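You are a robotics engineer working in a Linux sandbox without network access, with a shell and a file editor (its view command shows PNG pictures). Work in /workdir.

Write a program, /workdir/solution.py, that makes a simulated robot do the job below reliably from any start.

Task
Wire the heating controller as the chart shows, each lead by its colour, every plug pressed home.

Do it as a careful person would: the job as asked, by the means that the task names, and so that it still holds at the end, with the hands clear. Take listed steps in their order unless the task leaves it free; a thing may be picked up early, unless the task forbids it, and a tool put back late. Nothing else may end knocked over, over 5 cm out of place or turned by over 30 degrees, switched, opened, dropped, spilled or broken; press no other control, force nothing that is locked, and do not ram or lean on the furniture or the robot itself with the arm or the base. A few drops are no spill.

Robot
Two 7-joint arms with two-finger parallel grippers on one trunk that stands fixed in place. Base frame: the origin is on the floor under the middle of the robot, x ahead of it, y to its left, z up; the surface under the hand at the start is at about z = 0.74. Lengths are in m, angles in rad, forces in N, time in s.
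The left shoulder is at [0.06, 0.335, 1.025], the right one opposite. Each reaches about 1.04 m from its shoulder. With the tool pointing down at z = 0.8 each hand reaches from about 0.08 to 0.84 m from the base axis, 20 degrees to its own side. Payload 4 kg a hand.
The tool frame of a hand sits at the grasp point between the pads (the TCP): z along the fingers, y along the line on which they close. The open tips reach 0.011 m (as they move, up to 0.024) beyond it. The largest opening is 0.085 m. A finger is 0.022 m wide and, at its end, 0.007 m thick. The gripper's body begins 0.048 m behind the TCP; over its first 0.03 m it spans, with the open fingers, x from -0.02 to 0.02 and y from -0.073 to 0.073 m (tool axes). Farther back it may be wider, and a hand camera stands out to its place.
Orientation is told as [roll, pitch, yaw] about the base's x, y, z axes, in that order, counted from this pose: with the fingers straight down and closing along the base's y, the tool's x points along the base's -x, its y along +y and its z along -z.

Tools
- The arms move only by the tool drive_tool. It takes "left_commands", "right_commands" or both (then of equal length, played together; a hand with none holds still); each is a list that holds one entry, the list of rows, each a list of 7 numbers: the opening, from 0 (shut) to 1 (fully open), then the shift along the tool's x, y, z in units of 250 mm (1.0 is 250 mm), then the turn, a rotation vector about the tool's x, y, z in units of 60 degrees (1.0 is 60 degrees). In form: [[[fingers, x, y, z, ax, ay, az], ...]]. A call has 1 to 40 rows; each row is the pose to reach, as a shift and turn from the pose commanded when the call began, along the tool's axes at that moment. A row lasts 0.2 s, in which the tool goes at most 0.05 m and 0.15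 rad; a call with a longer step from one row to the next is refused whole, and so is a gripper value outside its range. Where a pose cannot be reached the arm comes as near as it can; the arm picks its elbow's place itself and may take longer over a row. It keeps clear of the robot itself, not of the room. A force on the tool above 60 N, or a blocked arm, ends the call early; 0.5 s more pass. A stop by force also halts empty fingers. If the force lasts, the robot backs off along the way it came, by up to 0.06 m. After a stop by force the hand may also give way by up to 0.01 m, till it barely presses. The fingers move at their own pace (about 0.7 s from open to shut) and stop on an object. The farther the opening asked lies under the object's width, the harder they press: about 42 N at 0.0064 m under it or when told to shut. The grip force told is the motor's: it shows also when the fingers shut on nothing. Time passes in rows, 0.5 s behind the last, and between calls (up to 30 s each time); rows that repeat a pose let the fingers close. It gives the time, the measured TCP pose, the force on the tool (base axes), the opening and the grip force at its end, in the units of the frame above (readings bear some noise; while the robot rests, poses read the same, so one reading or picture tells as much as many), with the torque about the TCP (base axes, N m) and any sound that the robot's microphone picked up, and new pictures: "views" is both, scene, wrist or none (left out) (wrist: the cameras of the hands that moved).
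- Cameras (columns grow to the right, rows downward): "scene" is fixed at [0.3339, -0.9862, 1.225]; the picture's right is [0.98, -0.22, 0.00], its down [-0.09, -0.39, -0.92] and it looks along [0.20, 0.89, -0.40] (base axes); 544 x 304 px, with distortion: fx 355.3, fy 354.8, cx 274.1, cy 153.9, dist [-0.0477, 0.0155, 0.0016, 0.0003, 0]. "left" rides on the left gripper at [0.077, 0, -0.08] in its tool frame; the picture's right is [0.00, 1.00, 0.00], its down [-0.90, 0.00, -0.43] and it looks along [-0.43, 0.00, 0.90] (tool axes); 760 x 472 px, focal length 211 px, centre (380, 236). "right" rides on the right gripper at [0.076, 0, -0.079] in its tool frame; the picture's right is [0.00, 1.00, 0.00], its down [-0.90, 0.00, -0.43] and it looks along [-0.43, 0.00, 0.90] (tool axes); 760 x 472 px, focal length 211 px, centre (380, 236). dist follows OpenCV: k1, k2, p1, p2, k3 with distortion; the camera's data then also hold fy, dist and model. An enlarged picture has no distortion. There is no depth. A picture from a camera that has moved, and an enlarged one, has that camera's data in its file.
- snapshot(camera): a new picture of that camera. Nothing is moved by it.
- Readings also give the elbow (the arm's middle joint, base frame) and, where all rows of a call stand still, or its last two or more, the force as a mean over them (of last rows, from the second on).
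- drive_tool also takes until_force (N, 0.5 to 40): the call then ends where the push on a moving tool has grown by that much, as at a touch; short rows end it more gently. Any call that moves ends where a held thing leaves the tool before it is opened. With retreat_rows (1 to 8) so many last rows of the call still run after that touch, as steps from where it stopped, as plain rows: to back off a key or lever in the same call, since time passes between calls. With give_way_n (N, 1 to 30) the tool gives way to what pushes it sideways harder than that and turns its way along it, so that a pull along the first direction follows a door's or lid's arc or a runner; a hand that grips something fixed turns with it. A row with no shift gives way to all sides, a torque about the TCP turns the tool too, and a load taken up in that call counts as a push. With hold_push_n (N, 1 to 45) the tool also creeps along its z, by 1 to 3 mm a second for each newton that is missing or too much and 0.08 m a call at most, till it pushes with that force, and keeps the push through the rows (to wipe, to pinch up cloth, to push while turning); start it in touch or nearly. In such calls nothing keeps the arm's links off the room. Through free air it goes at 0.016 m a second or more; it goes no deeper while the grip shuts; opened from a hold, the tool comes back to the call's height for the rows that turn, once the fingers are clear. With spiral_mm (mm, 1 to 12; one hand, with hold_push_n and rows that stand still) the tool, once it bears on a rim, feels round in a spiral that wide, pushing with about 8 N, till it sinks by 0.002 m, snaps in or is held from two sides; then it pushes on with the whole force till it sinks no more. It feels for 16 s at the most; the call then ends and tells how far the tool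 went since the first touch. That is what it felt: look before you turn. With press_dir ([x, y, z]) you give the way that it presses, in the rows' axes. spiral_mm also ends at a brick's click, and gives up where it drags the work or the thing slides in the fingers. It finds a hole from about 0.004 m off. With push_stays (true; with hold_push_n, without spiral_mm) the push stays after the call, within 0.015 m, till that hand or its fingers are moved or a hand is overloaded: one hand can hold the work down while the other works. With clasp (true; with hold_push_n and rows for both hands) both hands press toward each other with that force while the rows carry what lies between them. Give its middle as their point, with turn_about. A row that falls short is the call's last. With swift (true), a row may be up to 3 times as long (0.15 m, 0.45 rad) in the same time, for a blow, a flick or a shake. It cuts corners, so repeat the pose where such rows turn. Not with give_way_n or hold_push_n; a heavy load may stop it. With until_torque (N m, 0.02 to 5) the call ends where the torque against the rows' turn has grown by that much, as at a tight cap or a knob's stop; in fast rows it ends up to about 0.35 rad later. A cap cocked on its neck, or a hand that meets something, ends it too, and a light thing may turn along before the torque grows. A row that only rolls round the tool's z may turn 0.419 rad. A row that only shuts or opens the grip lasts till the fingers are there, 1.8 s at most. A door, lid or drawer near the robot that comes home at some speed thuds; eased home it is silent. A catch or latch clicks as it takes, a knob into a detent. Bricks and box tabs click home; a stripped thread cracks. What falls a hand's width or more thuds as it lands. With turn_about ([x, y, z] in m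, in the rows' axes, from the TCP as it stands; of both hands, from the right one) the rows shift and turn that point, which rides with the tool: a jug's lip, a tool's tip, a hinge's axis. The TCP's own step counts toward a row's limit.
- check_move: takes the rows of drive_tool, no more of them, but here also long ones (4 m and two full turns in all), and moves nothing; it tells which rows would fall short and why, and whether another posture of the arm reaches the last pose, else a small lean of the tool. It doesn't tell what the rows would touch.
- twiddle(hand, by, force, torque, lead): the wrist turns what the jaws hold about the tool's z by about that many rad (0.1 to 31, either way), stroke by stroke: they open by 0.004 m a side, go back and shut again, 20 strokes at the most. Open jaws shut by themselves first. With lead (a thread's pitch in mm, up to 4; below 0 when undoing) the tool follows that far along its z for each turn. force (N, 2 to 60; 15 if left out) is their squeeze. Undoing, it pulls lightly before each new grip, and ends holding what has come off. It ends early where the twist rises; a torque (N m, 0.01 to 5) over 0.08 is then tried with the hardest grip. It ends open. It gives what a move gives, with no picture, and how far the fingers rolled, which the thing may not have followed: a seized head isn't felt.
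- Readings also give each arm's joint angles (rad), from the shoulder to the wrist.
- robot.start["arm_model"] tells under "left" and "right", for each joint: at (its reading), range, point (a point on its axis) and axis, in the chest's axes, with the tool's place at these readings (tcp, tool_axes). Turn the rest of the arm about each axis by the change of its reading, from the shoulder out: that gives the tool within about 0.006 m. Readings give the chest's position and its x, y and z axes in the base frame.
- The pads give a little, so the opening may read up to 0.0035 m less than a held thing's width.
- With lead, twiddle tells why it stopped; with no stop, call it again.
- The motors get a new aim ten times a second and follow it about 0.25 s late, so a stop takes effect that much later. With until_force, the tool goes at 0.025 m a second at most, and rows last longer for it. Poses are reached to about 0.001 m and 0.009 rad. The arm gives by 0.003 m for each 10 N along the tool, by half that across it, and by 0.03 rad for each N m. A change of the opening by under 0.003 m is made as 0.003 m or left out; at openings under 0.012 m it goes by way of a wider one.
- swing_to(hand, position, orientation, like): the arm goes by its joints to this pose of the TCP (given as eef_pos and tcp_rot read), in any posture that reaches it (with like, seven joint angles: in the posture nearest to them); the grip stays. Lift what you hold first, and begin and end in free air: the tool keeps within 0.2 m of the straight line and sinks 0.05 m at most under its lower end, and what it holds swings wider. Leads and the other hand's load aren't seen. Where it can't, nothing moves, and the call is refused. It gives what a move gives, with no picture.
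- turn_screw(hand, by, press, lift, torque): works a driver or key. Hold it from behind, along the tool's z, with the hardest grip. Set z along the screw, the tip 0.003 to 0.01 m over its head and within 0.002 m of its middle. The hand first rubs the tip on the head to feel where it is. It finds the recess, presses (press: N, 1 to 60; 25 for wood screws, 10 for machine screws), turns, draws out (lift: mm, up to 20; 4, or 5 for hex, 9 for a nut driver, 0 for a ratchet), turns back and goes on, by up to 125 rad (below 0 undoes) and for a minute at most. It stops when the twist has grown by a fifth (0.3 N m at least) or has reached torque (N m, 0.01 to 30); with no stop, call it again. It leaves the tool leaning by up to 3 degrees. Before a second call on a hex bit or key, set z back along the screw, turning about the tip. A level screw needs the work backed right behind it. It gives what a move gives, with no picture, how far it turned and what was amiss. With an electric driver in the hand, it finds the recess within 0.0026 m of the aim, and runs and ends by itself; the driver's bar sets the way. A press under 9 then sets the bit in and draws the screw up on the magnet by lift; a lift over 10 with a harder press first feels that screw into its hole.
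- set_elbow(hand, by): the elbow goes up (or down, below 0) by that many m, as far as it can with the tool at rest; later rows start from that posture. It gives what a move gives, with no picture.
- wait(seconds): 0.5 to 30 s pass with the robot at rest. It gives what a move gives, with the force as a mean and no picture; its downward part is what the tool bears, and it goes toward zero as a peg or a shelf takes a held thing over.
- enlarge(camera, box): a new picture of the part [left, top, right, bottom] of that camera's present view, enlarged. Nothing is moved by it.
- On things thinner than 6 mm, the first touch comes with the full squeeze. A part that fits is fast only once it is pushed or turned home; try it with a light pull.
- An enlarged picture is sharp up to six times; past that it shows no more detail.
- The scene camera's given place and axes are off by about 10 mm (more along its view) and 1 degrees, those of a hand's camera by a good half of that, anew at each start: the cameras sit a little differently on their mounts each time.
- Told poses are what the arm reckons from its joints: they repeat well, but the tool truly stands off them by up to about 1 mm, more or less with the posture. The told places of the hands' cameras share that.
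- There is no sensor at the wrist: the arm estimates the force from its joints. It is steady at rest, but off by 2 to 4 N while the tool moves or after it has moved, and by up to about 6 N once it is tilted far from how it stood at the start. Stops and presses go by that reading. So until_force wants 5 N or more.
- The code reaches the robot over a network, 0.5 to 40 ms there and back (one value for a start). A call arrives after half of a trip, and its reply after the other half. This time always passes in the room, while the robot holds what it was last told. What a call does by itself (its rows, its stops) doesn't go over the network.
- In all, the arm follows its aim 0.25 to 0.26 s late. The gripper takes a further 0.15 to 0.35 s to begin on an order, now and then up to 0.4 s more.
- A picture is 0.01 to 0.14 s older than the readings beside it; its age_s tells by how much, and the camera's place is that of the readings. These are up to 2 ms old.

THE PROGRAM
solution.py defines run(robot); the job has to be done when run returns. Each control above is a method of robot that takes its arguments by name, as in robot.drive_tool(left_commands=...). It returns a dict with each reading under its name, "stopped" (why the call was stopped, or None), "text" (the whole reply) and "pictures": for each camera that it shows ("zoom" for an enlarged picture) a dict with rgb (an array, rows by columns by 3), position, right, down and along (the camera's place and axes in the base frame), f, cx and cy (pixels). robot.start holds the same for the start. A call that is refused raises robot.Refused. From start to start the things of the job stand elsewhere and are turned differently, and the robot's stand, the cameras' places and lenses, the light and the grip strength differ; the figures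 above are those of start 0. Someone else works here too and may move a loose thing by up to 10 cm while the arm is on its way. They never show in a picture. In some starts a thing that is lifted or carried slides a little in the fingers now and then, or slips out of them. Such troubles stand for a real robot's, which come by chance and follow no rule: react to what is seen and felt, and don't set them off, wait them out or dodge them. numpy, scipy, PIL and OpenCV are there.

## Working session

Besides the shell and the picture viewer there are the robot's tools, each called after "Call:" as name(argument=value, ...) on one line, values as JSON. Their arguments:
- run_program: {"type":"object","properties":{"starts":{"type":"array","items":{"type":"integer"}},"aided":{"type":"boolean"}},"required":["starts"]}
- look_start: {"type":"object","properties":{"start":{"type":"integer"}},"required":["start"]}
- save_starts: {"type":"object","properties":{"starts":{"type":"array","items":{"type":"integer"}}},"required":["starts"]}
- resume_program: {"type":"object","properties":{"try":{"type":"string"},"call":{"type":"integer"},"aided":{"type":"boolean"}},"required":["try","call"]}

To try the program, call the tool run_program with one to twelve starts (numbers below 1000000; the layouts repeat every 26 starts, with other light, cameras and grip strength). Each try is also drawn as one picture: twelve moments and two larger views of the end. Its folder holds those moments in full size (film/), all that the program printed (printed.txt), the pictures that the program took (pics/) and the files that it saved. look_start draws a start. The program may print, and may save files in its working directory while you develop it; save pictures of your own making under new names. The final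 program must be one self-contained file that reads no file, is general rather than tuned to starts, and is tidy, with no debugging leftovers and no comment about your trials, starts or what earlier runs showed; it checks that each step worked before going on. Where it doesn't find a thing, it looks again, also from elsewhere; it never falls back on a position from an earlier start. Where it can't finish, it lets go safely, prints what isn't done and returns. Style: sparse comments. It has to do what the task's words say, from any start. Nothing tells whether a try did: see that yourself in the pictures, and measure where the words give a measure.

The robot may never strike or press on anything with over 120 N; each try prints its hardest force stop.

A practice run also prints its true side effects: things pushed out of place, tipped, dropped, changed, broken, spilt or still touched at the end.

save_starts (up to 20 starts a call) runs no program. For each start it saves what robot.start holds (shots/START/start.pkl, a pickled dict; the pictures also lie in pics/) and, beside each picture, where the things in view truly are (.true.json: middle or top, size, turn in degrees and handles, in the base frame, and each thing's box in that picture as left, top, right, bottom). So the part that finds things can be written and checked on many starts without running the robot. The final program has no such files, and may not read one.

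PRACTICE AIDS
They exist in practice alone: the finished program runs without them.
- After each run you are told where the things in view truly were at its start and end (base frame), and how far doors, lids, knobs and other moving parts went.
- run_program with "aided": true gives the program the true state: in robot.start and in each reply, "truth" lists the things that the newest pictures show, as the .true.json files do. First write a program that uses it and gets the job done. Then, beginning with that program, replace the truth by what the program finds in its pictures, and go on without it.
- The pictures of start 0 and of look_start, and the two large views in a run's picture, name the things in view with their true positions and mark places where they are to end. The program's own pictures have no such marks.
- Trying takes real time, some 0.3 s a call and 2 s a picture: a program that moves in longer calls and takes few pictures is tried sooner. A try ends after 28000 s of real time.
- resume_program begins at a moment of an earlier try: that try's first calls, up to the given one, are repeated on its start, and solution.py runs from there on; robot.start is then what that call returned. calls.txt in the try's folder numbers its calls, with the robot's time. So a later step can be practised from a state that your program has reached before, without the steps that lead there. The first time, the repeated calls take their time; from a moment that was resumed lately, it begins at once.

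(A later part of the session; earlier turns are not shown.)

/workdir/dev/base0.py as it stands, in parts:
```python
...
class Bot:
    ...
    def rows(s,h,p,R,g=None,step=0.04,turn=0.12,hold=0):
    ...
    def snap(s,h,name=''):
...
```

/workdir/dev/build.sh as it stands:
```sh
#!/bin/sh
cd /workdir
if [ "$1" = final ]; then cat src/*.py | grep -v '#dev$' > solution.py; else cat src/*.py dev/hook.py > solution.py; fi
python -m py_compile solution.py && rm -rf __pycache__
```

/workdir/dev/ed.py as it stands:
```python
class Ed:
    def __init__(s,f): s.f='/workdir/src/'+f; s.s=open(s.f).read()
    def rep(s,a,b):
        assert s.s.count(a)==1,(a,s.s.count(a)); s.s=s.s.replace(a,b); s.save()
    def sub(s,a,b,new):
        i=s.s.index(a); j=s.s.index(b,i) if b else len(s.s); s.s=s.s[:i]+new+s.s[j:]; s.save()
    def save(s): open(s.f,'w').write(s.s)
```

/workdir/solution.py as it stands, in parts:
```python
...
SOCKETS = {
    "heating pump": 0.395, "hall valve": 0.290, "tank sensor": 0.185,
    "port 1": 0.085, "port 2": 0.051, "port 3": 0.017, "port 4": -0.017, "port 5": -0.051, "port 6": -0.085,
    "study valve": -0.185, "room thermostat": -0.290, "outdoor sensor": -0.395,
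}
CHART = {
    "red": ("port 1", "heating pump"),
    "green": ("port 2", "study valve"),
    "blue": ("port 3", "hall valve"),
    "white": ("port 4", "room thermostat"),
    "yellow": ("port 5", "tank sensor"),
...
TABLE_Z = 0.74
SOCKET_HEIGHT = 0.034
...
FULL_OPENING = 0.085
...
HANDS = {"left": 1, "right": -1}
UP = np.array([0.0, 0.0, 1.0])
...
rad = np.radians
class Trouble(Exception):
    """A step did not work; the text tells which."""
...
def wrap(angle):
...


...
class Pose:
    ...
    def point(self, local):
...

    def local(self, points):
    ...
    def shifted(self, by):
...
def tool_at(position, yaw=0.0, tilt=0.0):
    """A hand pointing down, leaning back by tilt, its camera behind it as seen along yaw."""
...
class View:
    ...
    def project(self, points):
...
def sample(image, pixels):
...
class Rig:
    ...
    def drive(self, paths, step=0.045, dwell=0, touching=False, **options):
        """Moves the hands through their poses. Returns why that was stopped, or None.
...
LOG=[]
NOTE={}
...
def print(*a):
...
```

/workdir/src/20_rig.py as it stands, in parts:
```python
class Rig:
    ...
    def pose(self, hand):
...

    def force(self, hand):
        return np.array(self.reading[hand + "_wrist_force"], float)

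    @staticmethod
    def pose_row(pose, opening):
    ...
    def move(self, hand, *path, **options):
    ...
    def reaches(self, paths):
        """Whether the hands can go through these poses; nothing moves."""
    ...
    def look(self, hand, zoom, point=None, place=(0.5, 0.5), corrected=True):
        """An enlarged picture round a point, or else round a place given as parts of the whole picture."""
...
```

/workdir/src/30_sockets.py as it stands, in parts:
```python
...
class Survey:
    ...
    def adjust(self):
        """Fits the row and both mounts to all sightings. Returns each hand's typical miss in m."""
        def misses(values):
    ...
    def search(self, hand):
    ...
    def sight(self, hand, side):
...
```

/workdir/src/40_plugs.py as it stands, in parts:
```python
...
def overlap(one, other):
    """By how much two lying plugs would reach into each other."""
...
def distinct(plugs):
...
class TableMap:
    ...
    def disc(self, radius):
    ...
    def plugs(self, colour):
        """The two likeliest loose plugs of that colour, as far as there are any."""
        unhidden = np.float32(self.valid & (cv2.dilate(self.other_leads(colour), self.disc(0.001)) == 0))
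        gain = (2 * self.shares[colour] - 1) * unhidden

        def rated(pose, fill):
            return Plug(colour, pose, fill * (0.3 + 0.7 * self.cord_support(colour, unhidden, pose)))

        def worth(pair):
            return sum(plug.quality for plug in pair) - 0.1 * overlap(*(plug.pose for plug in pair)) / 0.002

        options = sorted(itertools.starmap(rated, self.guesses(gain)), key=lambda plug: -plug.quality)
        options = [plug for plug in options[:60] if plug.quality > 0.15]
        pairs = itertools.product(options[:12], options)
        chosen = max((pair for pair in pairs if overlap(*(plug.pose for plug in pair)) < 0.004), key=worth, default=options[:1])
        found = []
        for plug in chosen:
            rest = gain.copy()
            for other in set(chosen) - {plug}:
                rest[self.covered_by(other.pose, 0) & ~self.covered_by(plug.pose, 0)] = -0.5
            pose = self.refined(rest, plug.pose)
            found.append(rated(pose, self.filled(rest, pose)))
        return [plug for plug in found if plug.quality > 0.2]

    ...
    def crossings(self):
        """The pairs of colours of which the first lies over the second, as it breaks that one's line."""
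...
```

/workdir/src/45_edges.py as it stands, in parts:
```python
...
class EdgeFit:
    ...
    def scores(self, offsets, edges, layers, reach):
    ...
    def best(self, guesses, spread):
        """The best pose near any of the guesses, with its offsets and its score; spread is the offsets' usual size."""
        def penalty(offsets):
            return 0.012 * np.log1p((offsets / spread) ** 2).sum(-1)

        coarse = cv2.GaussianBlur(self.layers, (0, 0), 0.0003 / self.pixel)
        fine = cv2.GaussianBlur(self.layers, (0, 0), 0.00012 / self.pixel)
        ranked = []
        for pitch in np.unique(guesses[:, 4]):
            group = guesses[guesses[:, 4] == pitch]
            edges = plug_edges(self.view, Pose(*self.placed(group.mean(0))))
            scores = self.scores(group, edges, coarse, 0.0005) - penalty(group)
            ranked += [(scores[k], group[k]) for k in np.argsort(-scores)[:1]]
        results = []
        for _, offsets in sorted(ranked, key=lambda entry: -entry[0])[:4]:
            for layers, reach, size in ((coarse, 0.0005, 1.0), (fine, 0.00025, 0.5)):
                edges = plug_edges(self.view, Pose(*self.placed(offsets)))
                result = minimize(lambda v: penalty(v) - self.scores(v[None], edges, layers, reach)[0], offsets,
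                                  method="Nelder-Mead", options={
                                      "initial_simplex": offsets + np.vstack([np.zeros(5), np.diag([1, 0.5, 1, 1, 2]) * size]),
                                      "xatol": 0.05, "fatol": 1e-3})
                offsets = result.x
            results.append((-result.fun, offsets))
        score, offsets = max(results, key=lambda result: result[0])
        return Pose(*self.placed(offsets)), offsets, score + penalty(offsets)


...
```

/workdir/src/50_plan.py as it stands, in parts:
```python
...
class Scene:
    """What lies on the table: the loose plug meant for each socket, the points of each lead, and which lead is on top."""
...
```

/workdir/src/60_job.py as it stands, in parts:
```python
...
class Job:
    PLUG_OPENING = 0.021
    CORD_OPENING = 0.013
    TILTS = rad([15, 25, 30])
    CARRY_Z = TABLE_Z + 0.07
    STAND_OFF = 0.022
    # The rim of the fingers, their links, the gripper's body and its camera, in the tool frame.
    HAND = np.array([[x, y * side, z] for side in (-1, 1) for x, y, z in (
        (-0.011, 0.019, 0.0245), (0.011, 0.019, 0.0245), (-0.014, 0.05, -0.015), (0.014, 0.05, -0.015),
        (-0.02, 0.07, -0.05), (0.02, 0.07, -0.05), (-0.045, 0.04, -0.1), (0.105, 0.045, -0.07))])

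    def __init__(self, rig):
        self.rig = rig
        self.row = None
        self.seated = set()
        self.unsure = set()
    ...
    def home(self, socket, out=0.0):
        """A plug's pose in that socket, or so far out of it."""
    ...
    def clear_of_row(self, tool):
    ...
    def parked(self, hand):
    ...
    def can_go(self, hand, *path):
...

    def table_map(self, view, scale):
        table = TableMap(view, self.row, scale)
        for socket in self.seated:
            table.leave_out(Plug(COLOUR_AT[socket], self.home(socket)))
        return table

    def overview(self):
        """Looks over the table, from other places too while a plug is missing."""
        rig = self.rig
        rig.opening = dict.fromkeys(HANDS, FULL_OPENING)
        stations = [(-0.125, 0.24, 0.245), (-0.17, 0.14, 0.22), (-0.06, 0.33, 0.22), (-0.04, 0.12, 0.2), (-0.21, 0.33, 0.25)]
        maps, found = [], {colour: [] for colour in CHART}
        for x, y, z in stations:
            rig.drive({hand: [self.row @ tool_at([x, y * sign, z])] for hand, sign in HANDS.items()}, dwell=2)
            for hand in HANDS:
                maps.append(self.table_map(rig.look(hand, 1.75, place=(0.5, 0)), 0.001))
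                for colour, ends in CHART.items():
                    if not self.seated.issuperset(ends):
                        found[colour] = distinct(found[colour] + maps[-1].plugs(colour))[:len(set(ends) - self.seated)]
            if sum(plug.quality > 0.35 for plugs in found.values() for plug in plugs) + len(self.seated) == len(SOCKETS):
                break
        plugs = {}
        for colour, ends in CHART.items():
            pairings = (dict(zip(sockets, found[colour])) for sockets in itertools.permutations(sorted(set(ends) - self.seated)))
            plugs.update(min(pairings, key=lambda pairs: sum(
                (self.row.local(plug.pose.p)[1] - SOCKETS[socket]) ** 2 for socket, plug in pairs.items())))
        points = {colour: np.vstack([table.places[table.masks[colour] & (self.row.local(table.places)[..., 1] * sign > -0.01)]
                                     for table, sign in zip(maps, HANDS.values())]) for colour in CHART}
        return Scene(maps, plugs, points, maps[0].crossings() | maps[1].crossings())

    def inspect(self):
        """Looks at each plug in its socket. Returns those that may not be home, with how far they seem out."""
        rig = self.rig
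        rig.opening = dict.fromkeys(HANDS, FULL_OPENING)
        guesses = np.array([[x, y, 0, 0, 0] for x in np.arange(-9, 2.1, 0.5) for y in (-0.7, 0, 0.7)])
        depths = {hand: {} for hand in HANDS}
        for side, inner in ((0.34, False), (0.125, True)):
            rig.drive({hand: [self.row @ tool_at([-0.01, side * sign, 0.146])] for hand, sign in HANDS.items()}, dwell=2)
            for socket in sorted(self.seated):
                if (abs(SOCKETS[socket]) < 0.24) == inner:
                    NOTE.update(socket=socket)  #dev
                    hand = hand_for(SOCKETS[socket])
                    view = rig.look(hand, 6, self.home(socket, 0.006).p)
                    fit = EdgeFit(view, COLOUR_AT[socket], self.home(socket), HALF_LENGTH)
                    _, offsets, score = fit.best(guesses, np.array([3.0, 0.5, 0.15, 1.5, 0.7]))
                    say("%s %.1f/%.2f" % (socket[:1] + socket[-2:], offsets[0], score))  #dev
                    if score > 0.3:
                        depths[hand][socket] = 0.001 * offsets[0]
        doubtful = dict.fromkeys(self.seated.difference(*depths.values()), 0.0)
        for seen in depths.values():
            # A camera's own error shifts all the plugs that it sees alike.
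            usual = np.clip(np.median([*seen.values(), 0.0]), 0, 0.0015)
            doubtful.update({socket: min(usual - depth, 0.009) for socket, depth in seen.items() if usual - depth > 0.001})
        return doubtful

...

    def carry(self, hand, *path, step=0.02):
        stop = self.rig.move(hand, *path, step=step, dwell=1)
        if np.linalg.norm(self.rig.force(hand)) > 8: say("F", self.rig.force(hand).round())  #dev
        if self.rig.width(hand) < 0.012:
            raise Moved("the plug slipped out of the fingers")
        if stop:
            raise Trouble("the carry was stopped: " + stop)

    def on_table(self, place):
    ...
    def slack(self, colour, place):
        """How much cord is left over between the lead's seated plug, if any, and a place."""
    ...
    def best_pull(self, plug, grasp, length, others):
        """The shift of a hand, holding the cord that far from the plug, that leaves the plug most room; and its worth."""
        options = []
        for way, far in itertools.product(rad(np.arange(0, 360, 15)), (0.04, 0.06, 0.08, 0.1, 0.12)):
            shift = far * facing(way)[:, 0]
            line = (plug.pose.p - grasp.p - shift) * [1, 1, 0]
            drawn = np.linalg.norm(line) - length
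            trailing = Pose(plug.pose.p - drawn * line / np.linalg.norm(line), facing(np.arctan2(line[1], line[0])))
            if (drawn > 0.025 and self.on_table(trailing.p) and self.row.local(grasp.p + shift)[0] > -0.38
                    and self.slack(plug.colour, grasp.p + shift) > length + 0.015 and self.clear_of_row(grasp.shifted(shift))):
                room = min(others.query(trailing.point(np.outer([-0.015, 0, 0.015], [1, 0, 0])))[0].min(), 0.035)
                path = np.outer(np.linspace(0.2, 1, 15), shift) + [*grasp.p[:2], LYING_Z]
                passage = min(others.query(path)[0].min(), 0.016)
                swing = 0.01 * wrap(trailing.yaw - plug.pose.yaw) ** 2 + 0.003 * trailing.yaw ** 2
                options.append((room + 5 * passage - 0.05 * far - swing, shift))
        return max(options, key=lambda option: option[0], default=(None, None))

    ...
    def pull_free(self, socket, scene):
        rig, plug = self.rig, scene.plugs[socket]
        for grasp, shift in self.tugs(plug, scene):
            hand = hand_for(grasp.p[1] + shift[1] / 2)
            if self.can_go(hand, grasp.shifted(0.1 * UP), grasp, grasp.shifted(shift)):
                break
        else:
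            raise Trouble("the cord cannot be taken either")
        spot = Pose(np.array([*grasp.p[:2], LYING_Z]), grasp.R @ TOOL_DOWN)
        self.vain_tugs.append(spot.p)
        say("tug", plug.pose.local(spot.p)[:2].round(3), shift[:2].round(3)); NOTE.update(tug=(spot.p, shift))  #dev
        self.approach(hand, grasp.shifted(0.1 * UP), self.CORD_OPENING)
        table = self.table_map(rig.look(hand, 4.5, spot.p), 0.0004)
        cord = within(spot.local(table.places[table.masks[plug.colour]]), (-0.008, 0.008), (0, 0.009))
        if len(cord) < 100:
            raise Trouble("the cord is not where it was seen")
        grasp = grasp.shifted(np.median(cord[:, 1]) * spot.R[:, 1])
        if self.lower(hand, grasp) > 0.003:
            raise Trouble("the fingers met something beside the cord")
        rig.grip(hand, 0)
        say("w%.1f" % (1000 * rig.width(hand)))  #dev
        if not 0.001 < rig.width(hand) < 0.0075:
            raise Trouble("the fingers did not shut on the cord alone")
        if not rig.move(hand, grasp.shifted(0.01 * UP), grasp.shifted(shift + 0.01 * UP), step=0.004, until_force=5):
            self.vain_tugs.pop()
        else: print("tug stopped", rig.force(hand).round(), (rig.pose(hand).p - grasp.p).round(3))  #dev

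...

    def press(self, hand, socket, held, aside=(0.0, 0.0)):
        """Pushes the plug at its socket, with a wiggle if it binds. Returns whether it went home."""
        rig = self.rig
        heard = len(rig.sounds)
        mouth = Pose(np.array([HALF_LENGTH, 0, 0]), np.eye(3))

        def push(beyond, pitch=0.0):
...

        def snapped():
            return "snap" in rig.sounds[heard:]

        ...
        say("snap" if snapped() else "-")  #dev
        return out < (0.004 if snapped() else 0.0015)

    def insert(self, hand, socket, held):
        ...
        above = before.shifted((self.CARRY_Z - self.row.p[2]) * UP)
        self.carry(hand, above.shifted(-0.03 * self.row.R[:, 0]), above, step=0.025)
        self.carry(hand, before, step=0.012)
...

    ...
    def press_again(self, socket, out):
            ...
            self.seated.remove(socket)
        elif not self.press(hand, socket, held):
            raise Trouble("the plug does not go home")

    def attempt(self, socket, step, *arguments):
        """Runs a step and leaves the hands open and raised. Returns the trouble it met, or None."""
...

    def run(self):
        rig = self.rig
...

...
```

```bash
cd /workdir && cat > tmp/e.py <<'E'
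import sys; sys.path.insert(0,'dev')
from ed import Ed
j=Ed('60_job.py')
j.rep("step=0.004, until_force=5)","step=0.004, until_force=6.5)")
j.rep('''    def press(self, hand, socket, held, aside=(0.0, 0.0)):
        """Pushes the plug at its socket, with a wiggle if it binds. Returns whether it went home."""
''','''    def press(self, hand, socket, held, aside=(0.0, 0.0), entered=False):
        """Pushes the plug at its socket, with a wiggle if it binds. Returns whether it went home.

        A plug that has entered the socket before may go home without a snap.
        """
''')
j.rep("return out < (0.004 if snapped() else 0.0015)","return out < 0.004 if snapped() else entered and out < 0.0015")
j.rep("elif not self.press(hand, socket, held):","elif not self.press(hand, socket, held, entered=True):")
s=Ed('30_sockets.py')
s.sub("    def run(self):",None,'''    def refine(self):
        """Views the row from several sides. Returns whether the views agree."""
        self.adjust()
        stations = [(0.17, 0.10, 0, 35, 0.17), (0.15, 0.09, 35, 25, 0.21), (0.22, 0.09, -22, 25, 0.18),
                    (0.16, 0.08, 0, 8, 0.16), (0.14, 0.13, 0, 25, 0.14), (0.13, 0.10, 25, 15, 0.18),
                    (0.25, 0.10, -15, 30, 0.2), (0.24, 0.09, 0, 20, 0.24)]
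        good = dict.fromkeys(HANDS, 0)
        for side, height, yaw, tilt, target in stations:
            self.rig.drive({hand: [self.row @ tool_at([-0.09, side * sign, height], rad(yaw) * sign, rad(tilt))]
                            for hand, sign in HANDS.items()}, dwell=2)
            for hand, sign in HANDS.items():
                good[hand] += self.sight(hand, target * sign)
            miss = self.adjust()
            if min(good.values()) >= 4 and max(miss.values()) < 0.0005:
                return True
        return False

    def run(self):
        rig = self.rig
        rig.opening = dict.fromkeys(HANDS, FULL_OPENING)
        for x, y, z in ((0.5, 0, 0.95), (0.55, 0.13, 0.93), (0.55, -0.13, 0.93), (0.45, 0, 0.9), (0.58, 0, 0.97)):
            self.sightings, self.row = [], None
            rig.mount = {hand: np.zeros(6) for hand in HANDS}
            rig.drive({hand: [tool_at([x, y + 0.15 * sign, z], 0, rad(35))] for hand, sign in HANDS.items()}, dwell=1)
            if any([self.search(hand) for hand in HANDS]) and self.refine():
                return self.row
        raise Trouble("the row of sockets was not found")


''')
E
python tmp/e.py && dev/build.sh final && python - <<'E'
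import ast,re
s=open('/workdir/solution.py').read()
L=s.splitlines()
print(len(L),max(map(len,L)),sum(len(l)>120 for l in L),sum(len(l)>130 for l in L))
t=ast.parse(s)
names=set()
for n in ast.walk(t):
    if isinstance(n,(ast.FunctionDef,ast.ClassDef)): names.add(n.name)
    if isinstance(n,ast.Name) and isinstance(n.ctx,ast.Store): names.add(n.id)
    if isinstance(n,ast.Attribute) and isinstance(n.ctx,ast.Store): names.add(n.attr)
    if isinstance(n,ast.arg): names.add(n.arg)
for n in sorted(names):
    if len(re.findall(r'\b'+n+r'\b',s))<2: print('once',n)
for i,l in enumerate(L):
    if len(l)>120: print(i+1,len(l))
print([l for l in L if re.search('say\(|NOTE|LOG|dev',l)])
E
python -m pyflakes solution.py 2>&1 | head
```

```text
1315 132 23 1
once __matmul__
once force
212 121
363 126
570 124
627 128
640 122
689 122
753 127
773 122
913 125
952 125
961 121
965 129
968 126
979 121
992 123
1003 132
1015 122
1016 127
1102 122
1110 127
1119 123
1124 125
1286 121
[]
python3.13: No module named pyflakes<stdin>:16: SyntaxWarning: invalid escape sequence '\('
```

```bash
cd /workdir && cat > tmp/e.py <<'E'
import sys; sys.path.insert(0,'dev')
from ed import Ed
j=Ed('60_job.py')
j.rep('''    def carry(self, hand, *path, step=0.02):
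        stop = self.rig.move(hand, *path, step=step, dwell=1)''','''    def carry(self, hand, *path, step=0.02, **options):
        stop = self.rig.move(hand, *path, step=step, dwell=1, **options)''')
j.rep("above, step=0.025)","above, step=0.025, until_force=20)")
r=Ed('20_rig.py')
r.rep('''    def force(self, hand):
        return np.array(self.reading[hand + "_wrist_force"], float)

''','')
open('dev/hook.py','a').write('''Rig.force=lambda self,hand: np.array(self.reading[hand + "_wrist_force"], float)
''')
E
python tmp/e.py; grep -v '#dev$' -n src/*.py | awk -F: '{l=$0; sub(/^[^:]*:[^:]*:/,"",l); if (length(l)>120) print $0}'
```

```text
src/20_rig.py:52:            reply = self.robot.drive_tool(**{hand + "_commands": [own[:count]] for hand, own in rows.items()}, **options)
src/30_sockets.py:89:            priors = np.r_[(values[2] - TABLE_Z - SOCKET_HEIGHT) / 0.0004, values[4:] / np.tile([0.008] * 3 + [0.012] * 3, 2)]
src/40_plugs.py:141:        middle, left, right = sample(self.shares[colour], self.view.project(pose.point([line, line + aside, line - aside])))
src/40_plugs.py:198:        chosen = max((pair for pair in pairs if overlap(*(plug.pose for plug in pair)) < 0.004), key=worth, default=options[:1])
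src/40_plugs.py:211:        mask = np.any([cv2.morphologyEx(np.uint8(mask), cv2.MORPH_OPEN, self.disc(radius)) for mask in masks.values()], 0)
src/45_edges.py:13:        outward *= np.sign(np.sum(outward * (line - part.mean(0)), 1))[:, None] / np.linalg.norm(outward, axis=1)[:, None]
src/45_edges.py:77:                                      "initial_simplex": offsets + np.vstack([np.zeros(5), np.diag([1, 0.5, 1, 1, 2]) * size]),
src/50_plan.py:3:    """What lies on the table: the loose plug meant for each socket, the points of each lead, and which lead is on top."""
src/60_job.py:62:        return all(map(self.clear_of_row, path)) and rig.reaches({hand: [rig.aim[hand], *path], other: [self.parked(other)]})
src/60_job.py:101:        stations = [(-0.125, 0.24, 0.245), (-0.17, 0.14, 0.22), (-0.06, 0.33, 0.22), (-0.04, 0.12, 0.2), (-0.21, 0.33, 0.25)]
src/60_job.py:110:            if sum(plug.quality > 0.35 for plugs in found.values() for plug in plugs) + len(self.seated) == len(SOCKETS):
src/60_job.py:114:            pairings = (dict(zip(sockets, found[colour])) for sockets in itertools.permutations(sorted(set(ends) - self.seated)))
src/60_job.py:117:        points = {colour: np.vstack([table.places[table.masks[colour] & (self.row.local(table.places)[..., 1] * sign > -0.01)]
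src/60_job.py:128:            rig.drive({hand: [self.row @ tool_at([-0.01, side * sign, 0.146])] for hand, sign in HANDS.items()}, dwell=2)
src/60_job.py:143:            doubtful.update({socket: min(usual - depth, 0.009) for socket, depth in seen.items() if usual - depth > 0.001})
src/60_job.py:154:                if self.can_go(hand, grasp.shifted(0.1 * UP), grasp, grasp.shifted(0.06 * UP), pressed.shifted(0.04 * UP), pressed):
src/60_job.py:166:            seen = min(table.plugs(plug.colour), key=lambda seen: np.linalg.norm(seen.pose.p - plug.pose.p), default=None)
src/60_job.py:167:            if seen is None or np.linalg.norm(seen.pose.p - plug.pose.p) > 0.04 or np.cos(seen.pose.yaw - plug.pose.yaw) < 0.7:
src/60_job.py:255:        """The shift of a hand, holding the cord that far from the plug, that leaves the plug most room; and its worth."""
src/60_job.py:263:                    and self.slack(plug.colour, grasp.p + shift) > length + 0.015 and self.clear_of_row(grasp.shifted(shift))):
src/60_job.py:272:        """The ways to draw a plug into the open by its cord, the best first: the hand's pose at the cord and its shift."""
src/60_job.py:277:        others = cKDTree(np.vstack([own, np.zeros(3), *(scene.points[colour] for colour in CHART if colour != plug.colour)]))
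src/60_job.py:451:        self.unsure = {socket for socket, out in sorted(doubtful.items()) if self.attempt(socket, self.press_again, out)}
```

```bash
cd /workdir && cat > tmp/e.py <<'E'
import sys; sys.path.insert(0,'dev')
from ed import Ed
r=Ed('20_rig.py')
r.rep('''            reply = self.robot.drive_tool(**{hand + "_commands": [own[:count]] for hand, own in rows.items()}, **options)
''','''            commands = {hand + "_commands": [own[:count]] for hand, own in rows.items()}
            reply = self.robot.drive_tool(**commands, **options)
''')
s=Ed('30_sockets.py')
s.rep('''            priors = np.r_[(values[2] - TABLE_Z - SOCKET_HEIGHT) / 0.0004, values[4:] / np.tile([0.008] * 3 + [0.012] * 3, 2)]
            return np.concatenate([miss.ravel() / 0.0003 for _, miss in misses(values)] + [priors])
''','''            height = (values[2:3] - TABLE_Z - SOCKET_HEIGHT) / 0.0004
            mounts = values[4:] / np.tile([0.008] * 3 + [0.012] * 3, 2)
            return np.concatenate([miss.ravel() / 0.0003 for _, miss in misses(values)] + [height, mounts])
''')
p=Ed('40_plugs.py')
p.rep('''        middle, left, right = sample(self.shares[colour], self.view.project(pose.point([line, line + aside, line - aside])))
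        seen = sample(unhidden, self.view.project(pose.point(line)))
''','''        pixels = self.view.project(pose.point([line, line + aside, line - aside]))
        middle, left, right = sample(self.shares[colour], pixels)
        seen = sample(unhidden, pixels[0])
''')
p.rep('''        pairs = itertools.product(options[:12], options)
        chosen = max((pair for pair in pairs if overlap(*(plug.pose for plug in pair)) < 0.004), key=worth, default=options[:1])
''','''        pairs = [(one, other) for one in options[:12] for other in options if overlap(one.pose, other.pose) < 0.004]
        chosen = max(pairs, key=worth, default=options[:1])
''')
p.rep('''        mask = np.any([cv2.morphologyEx(np.uint8(mask), cv2.MORPH_OPEN, self.disc(radius)) for mask in masks.values()], 0)
        return plug.pose.local(self.places[mask])
''','''        thick = [cv2.morphologyEx(np.uint8(mask), cv2.MORPH_OPEN, self.disc(radius)) for mask in masks.values()]
        return plug.pose.local(self.places[np.any(thick, 0)])
''')
e=Ed('45_edges.py')
e.rep('''        outward *= np.sign(np.sum(outward * (line - part.mean(0)), 1))[:, None] / np.linalg.norm(outward, axis=1)[:, None]
''','''        outward *= (np.sign(np.sum(outward * (line - part.mean(0)), 1)) / np.linalg.norm(outward, axis=1))[:, None]
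''')
e.rep('''                result = minimize(lambda v: penalty(v) - self.scores(v[None], edges, layers, reach)[0], offsets,
                                  method="Nelder-Mead", options={
                                      "initial_simplex": offsets + np.vstack([np.zeros(5), np.diag([1, 0.5, 1, 1, 2]) * size]),
                                      "xatol": 0.05, "fatol": 1e-3})
''','''                simplex = offsets + np.vstack([np.zeros(5), np.diag([1, 0.5, 1, 1, 2]) * size])
                result = minimize(lambda v: penalty(v) - self.scores(v[None], edges, layers, reach)[0], offsets,
                                  method="Nelder-Mead",
                                  options={"initial_simplex": simplex, "xatol": 0.05, "fatol": 1e-3})
''')
q=Ed('50_plan.py')
q.rep('What lies on the table: the loose plug meant for each socket, the points of each lead, and which lead is on top.','The loose plug meant for each socket, the points of each lead, and which lead lies over which.')
j=Ed('60_job.py')
j.rep('''        return all(map(self.clear_of_row, path)) and rig.reaches({hand: [rig.aim[hand], *path], other: [self.parked(other)]})
''','''        paths = {hand: [rig.aim[hand], *path], other: [self.parked(other)]}
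        return all(map(self.clear_of_row, path)) and rig.reaches(paths)
''')
j.sub('''        stations = [(-0.125, 0.24''','''    def inspect(self):''','''        maps, found = [], {colour: [] for colour in CHART}
        for x, y, z in self.LOOKOUTS:
            rig.drive({hand: [self.row @ tool_at([x, y * sign, z])] for hand, sign in HANDS.items()}, dwell=2)
            for hand in HANDS:
                maps.append(self.table_map(rig.look(hand, 1.75, place=(0.5, 0)), 0.001))
                for colour, ends in CHART.items():
                    if not self.seated.issuperset(ends):
                        found[colour] = distinct(found[colour] + maps[-1].plugs(colour))[:len(set(ends) - self.seated)]
            clear = sum(plug.quality > 0.35 for plugs in found.values() for plug in plugs)
            if clear + len(self.seated) == len(SOCKETS):
                break
        plugs, points = {}, {}
        halves = [self.row.local(table.places)[..., 1] * sign > -0.01 for table, sign in zip(maps, HANDS.values())]
        for colour, ends in CHART.items():
            orders = itertools.permutations(sorted(set(ends) - self.seated))
            plugs.update(min((dict(zip(order, found[colour])) for order in orders), key=lambda pairs: sum(
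                (self.row.local(plug.pose.p)[1] - SOCKETS[socket]) ** 2 for socket, plug in pairs.items())))
            points[colour] = np.vstack([table.places[table.masks[colour] & half] for table, half in zip(maps, halves)])
        return Scene(maps, plugs, points, maps[0].crossings() | maps[1].crossings())

''')
j.rep('''    STAND_OFF = 0.022
''','''    STAND_OFF = 0.022
    LOOKOUTS = [(-0.125, 0.24, 0.245), (-0.17, 0.14, 0.22), (-0.06, 0.33, 0.22), (-0.04, 0.12, 0.2), (-0.21, 0.33, 0.25)]
''')
j.rep('''        for side, inner in ((0.34, False), (0.125, True)):
            rig.drive({hand: [self.row @ tool_at([-0.01, side * sign, 0.146])] for hand, sign in HANDS.items()}, dwell=2)
''','''        for side, inner in ((0.34, False), (0.125, True)):
            self.hover_both(-0.01, side, 0.146)
''')
j.rep('''        rig = self.rig
        rig.opening = dict.fromkeys(HANDS, FULL_OPENING)
        guesses =''','''        rig = self.rig
        guesses =''')
j.rep('''        rig = self.rig
        rig.opening = dict.fromkeys(HANDS, FULL_OPENING)
        maps, found = [], {colour: [] for colour in CHART}
        for x, y, z in self.LOOKOUTS:
            rig.drive({hand: [self.row @ tool_at([x, y * sign, z])] for hand, sign in HANDS.items()}, dwell=2)
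            for hand in HANDS:
                maps.append(self.table_map(rig.look(''','''        maps, found = [], {colour: [] for colour in CHART}
        for x, y, z in ((-0.125, 0.24, 0.245), (-0.17, 0.14, 0.22), (-0.06, 0.33, 0.22), (-0.04, 0.12, 0.2),
                        (-0.21, 0.33, 0.25)):
            self.hover_both(x, y, z)
            for hand in HANDS:
                maps.append(self.table_map(self.rig.look(''')
j.rep('''    LOOKOUTS = [(-0.125, 0.24, 0.245), (-0.17, 0.14, 0.22), (-0.06, 0.33, 0.22), (-0.04, 0.12, 0.2), (-0.21, 0.33, 0.25)]
''','')
j.rep('''    def table_map(self, view, scale):
''','''    def hover_both(self, x, y, z):
        self.rig.opening = dict.fromkeys(HANDS, FULL_OPENING)
        self.rig.drive({hand: [self.row @ tool_at([x, y * sign, z])] for hand, sign in HANDS.items()}, dwell=2)

    def table_map(self, view, scale):
''')
j.rep('''            doubtful.update({socket: min(usual - depth, 0.009) for socket, depth in seen.items() if usual - depth > 0.001})
''','''            outs = {socket: usual - depth for socket, depth in seen.items()}
            doubtful.update({socket: min(out, 0.009) for socket, out in outs.items() if out > 0.001})
''')
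j.rep('''                if self.can_go(hand, grasp.shifted(0.1 * UP), grasp, grasp.shifted(0.06 * UP), pressed.shifted(0.04 * UP), pressed):
''','''                if self.can_go(hand, grasp.shifted(0.1 * UP), grasp, grasp.shifted(0.06 * UP),
                               pressed.shifted(0.04 * UP), pressed):
''')
j.rep('''            seen = min(table.plugs(plug.colour), key=lambda seen: np.linalg.norm(seen.pose.p - plug.pose.p), default=None)
            if seen is None or np.linalg.norm(seen.pose.p - plug.pose.p) > 0.04 or np.cos(seen.pose.yaw - plug.pose.yaw) < 0.7:
                break
            if np.linalg.norm(seen.pose.p - plug.pose.p) < 0.008 and abs(wrap(seen.pose.yaw - plug.pose.yaw)) < rad(10):
                return seen, table
''','''            options = [(np.linalg.norm(seen.pose.p - plug.pose.p), seen) for seen in table.plugs(plug.colour)]
            off, seen = min(options, key=lambda option: option[0], default=(np.inf, plug))
            turned = abs(wrap(seen.pose.yaw - plug.pose.yaw))
            if off > 0.04 or turned > rad(45):
                break
            if off < 0.008 and turned < rad(10):
                return seen, table
''')
j.rep('''The shift of a hand, holding the cord that far from the plug, that leaves the plug most room; and its worth.''','''The worth and the shift of the pull, on the cord that far from the plug, that leaves it most room.''')
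j.rep('''            if (drawn > 0.025 and self.on_table(trailing.p) and self.row.local(grasp.p + shift)[0] > -0.38
                    and self.slack(plug.colour, grasp.p + shift) > length + 0.015 and self.clear_of_row(grasp.shifted(shift))):
''','''            end = grasp.shifted(shift)
            if (drawn > 0.025 and self.on_table(trailing.p) and self.row.local(end.p)[0] > -0.38
                    and self.slack(plug.colour, end.p) > length + 0.015 and self.clear_of_row(end)):
''')
j.rep('''The ways to draw a plug into the open by its cord, the best first: the hand's pose at the cord and its shift.''','''The ways to draw a plug into the open by its cord, the best first: the hand's pose and its shift.''')
j.rep('''        others = cKDTree(np.vstack([own, np.zeros(3), *(scene.points[colour] for colour in CHART if colour != plug.colour)]))
''','''        others = cKDTree(np.vstack([np.zeros(3), *{**scene.points, plug.colour: own}.values()]))
''')
j.rep('''        self.unsure = {socket for socket, out in sorted(doubtful.items()) if self.attempt(socket, self.press_again, out)}
''','''        self.unsure = {socket for socket in sorted(doubtful) if self.attempt(socket, self.press_again, doubtful[socket])}
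''')
j.rep('''        self.unsure = {socket for socket in sorted(doubtful) if self.attempt(socket, self.press_again, doubtful[socket])}
''','''        self.unsure = {socket for socket, out in sorted(doubtful.items())
                       if self.attempt(socket, self.press_again, out)}
''')
E
python tmp/e.py; grep -v '#dev$' -n src/*.py | awk -F: '{l=$0; sub(/^[^:]*:[^:]*:/,"",l); if (length(l)>120) print $0}'; dev/build.sh final; sed -n '/^class Job/,/def choose_grasp/p' solution.py
```

```text
class Job:
    PLUG_OPENING = 0.021
    CORD_OPENING = 0.013
    TILTS = rad([15, 25, 30])
    CARRY_Z = TABLE_Z + 0.07
    STAND_OFF = 0.022
    # The rim of the fingers, their links, the gripper's body and its camera, in the tool frame.
    HAND = np.array([[x, y * side, z] for side in (-1, 1) for x, y, z in (
        (-0.011, 0.019, 0.0245), (0.011, 0.019, 0.0245), (-0.014, 0.05, -0.015), (0.014, 0.05, -0.015),
        (-0.02, 0.07, -0.05), (0.02, 0.07, -0.05), (-0.045, 0.04, -0.1), (0.105, 0.045, -0.07))])

    def __init__(self, rig):
        self.rig = rig
        self.row = None
        self.seated = set()
        self.unsure = set()
        self.failures = collections.Counter()
        self.vain_tugs = []

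    def home(self, socket, out=0.0):
        """A plug's pose in that socket, or so far out of it."""
        return self.row @ Pose(np.array([-HALF_LENGTH - out, SOCKETS[socket], 0.0]), np.eye(3))

    def clear_of_row(self, tool):
        x, _, z = self.row.local(tool.point(self.HAND)).T
        return bool(np.all(x < np.where(z < 0.09, 0.001, 0.06)))

    def parked(self, hand):
        return tool_at([0.42, 0.52 * HANDS[hand], 1.0])

    def can_go(self, hand, *path):
        rig, other = self.rig, other_than(hand)
        paths = {hand: [rig.aim[hand], *path], other: [self.parked(other)]}
        return all(map(self.clear_of_row, path)) and rig.reaches(paths)

    def approach(self, hand, pose, opening=PLUG_OPENING):
        """Takes one hand over its work and the other out of the way."""
        rig, other = self.rig, other_than(hand)
        rig.opening[hand] = opening
        above = pose.shifted(max(0.0, min(0.93, rig.aim[hand].p[2]) - pose.p[2]) * UP)
        stop = rig.drive({hand: [rig.aim[hand]] * 2 + [above, pose], other: [self.parked(other)]}, dwell=2)
        if stop or np.linalg.norm(rig.pose(hand).p - pose.p) > 0.004:
            raise Trouble("the hand did not get to its place")

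    def lower(self, hand, pose):
        """Comes straight down to a pose, ready to stop at a touch. Returns by how much it stayed above."""
        rig = self.rig
        rig.move(hand, pose.shifted(0.05 * UP), step=0.02, dwell=1)
        rig.move(hand, pose, step=0.005, until_force=8, touching=True)
        return rig.pose(hand).p[2] - pose.p[2]

    def let_go(self):
        rig = self.rig
        for hand in HANDS:
            if rig.pose(hand).p[2] < 0.89:
                if rig.opening[hand] == 0:
                    rig.grip(hand, self.CORD_OPENING if rig.width(hand) < 0.008 else self.PLUG_OPENING)
                rig.move(hand, rig.aim[hand].shifted(0.045 * UP), step=0.015)
                rig.move(hand, rig.aim[hand].shifted([-0.02, 0, max(0.01, 0.92 - rig.aim[hand].p[2])]))

    # Looking

    def hover_both(self, x, y, z):
        self.rig.opening = dict.fromkeys(HANDS, FULL_OPENING)
        self.rig.drive({hand: [self.row @ tool_at([x, y * sign, z])] for hand, sign in HANDS.items()}, dwell=2)

    def table_map(self, view, scale):
        table = TableMap(view, self.row, scale)
        for socket in self.seated:
            table.leave_out(Plug(COLOUR_AT[socket], self.home(socket)))
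        return table

    def overview(self):
        """Looks over the table, from other places too while a plug is missing."""
        maps, found = [], {colour: [] for colour in CHART}
        for x, y, z in ((-0.125, 0.24, 0.245), (-0.17, 0.14, 0.22), (-0.06, 0.33, 0.22), (-0.04, 0.12, 0.2),
                        (-0.21, 0.33, 0.25)):
            self.hover_both(x, y, z)
            for hand in HANDS:
                maps.append(self.table_map(self.rig.look(hand, 1.75, place=(0.5, 0)), 0.001))
                for colour, ends in CHART.items():
                    if not self.seated.issuperset(ends):
                        found[colour] = distinct(found[colour] + maps[-1].plugs(colour))[:len(set(ends) - self.seated)]
            clear = sum(plug.quality > 0.35 for plugs in found.values() for plug in plugs)
            if clear + len(self.seated) == len(SOCKETS):
                break
        plugs, points = {}, {}
        halves = [self.row.local(table.places)[..., 1] * sign > -0.01 for table, sign in zip(maps, HANDS.values())]
        for colour, ends in CHART.items():
            orders = itertools.permutations(sorted(set(ends) - self.seated))
            plugs.update(min((dict(zip(order, found[colour])) for order in orders), key=lambda pairs: sum(
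                (self.row.local(plug.pose.p)[1] - SOCKETS[socket]) ** 2 for socket, plug in pairs.items())))
            points[colour] = np.vstack([table.places[table.masks[colour] & half] for table, half in zip(maps, halves)])
        return Scene(maps, plugs, points, maps[0].crossings() | maps[1].crossings())

    def inspect(self):
        """Looks at each plug in its socket. Returns those that may not be home, with how far they seem out."""
        rig = self.rig
        guesses = np.array([[x, y, 0, 0, 0] for x in np.arange(-9, 2.1, 0.5) for y in (-0.7, 0, 0.7)])
        depths = {hand: {} for hand in HANDS}
        for side, inner in ((0.34, False), (0.125, True)):
            self.hover_both(-0.01, side, 0.146)
            for socket in sorted(self.seated):
                if (abs(SOCKETS[socket]) < 0.24) == inner:
                    hand = hand_for(SOCKETS[socket])
                    view = rig.look(hand, 6, self.home(socket, 0.006).p)
                    fit = EdgeFit(view, COLOUR_AT[socket], self.home(socket), HALF_LENGTH)
                    _, offsets, score = fit.best(guesses, np.array([3.0, 0.5, 0.15, 1.5, 0.7]))
                    if score > 0.3:
                        depths[hand][socket] = 0.001 * offsets[0]
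        doubtful = dict.fromkeys(self.seated.difference(*depths.values()), 0.0)
        for seen in depths.values():
            # A camera's own error shifts all the plugs that it sees alike.
            usual = np.clip(np.median([*seen.values(), 0.0]), 0, 0.0015)
            outs = {socket: usual - depth for socket, depth in seen.items()}
            doubtful.update({socket: min(out, 0.009) for socket, out in outs.items() if out > 0.001})
        return doubtful

    # Picking

    def choose_grasp(self, plug, socket):
```

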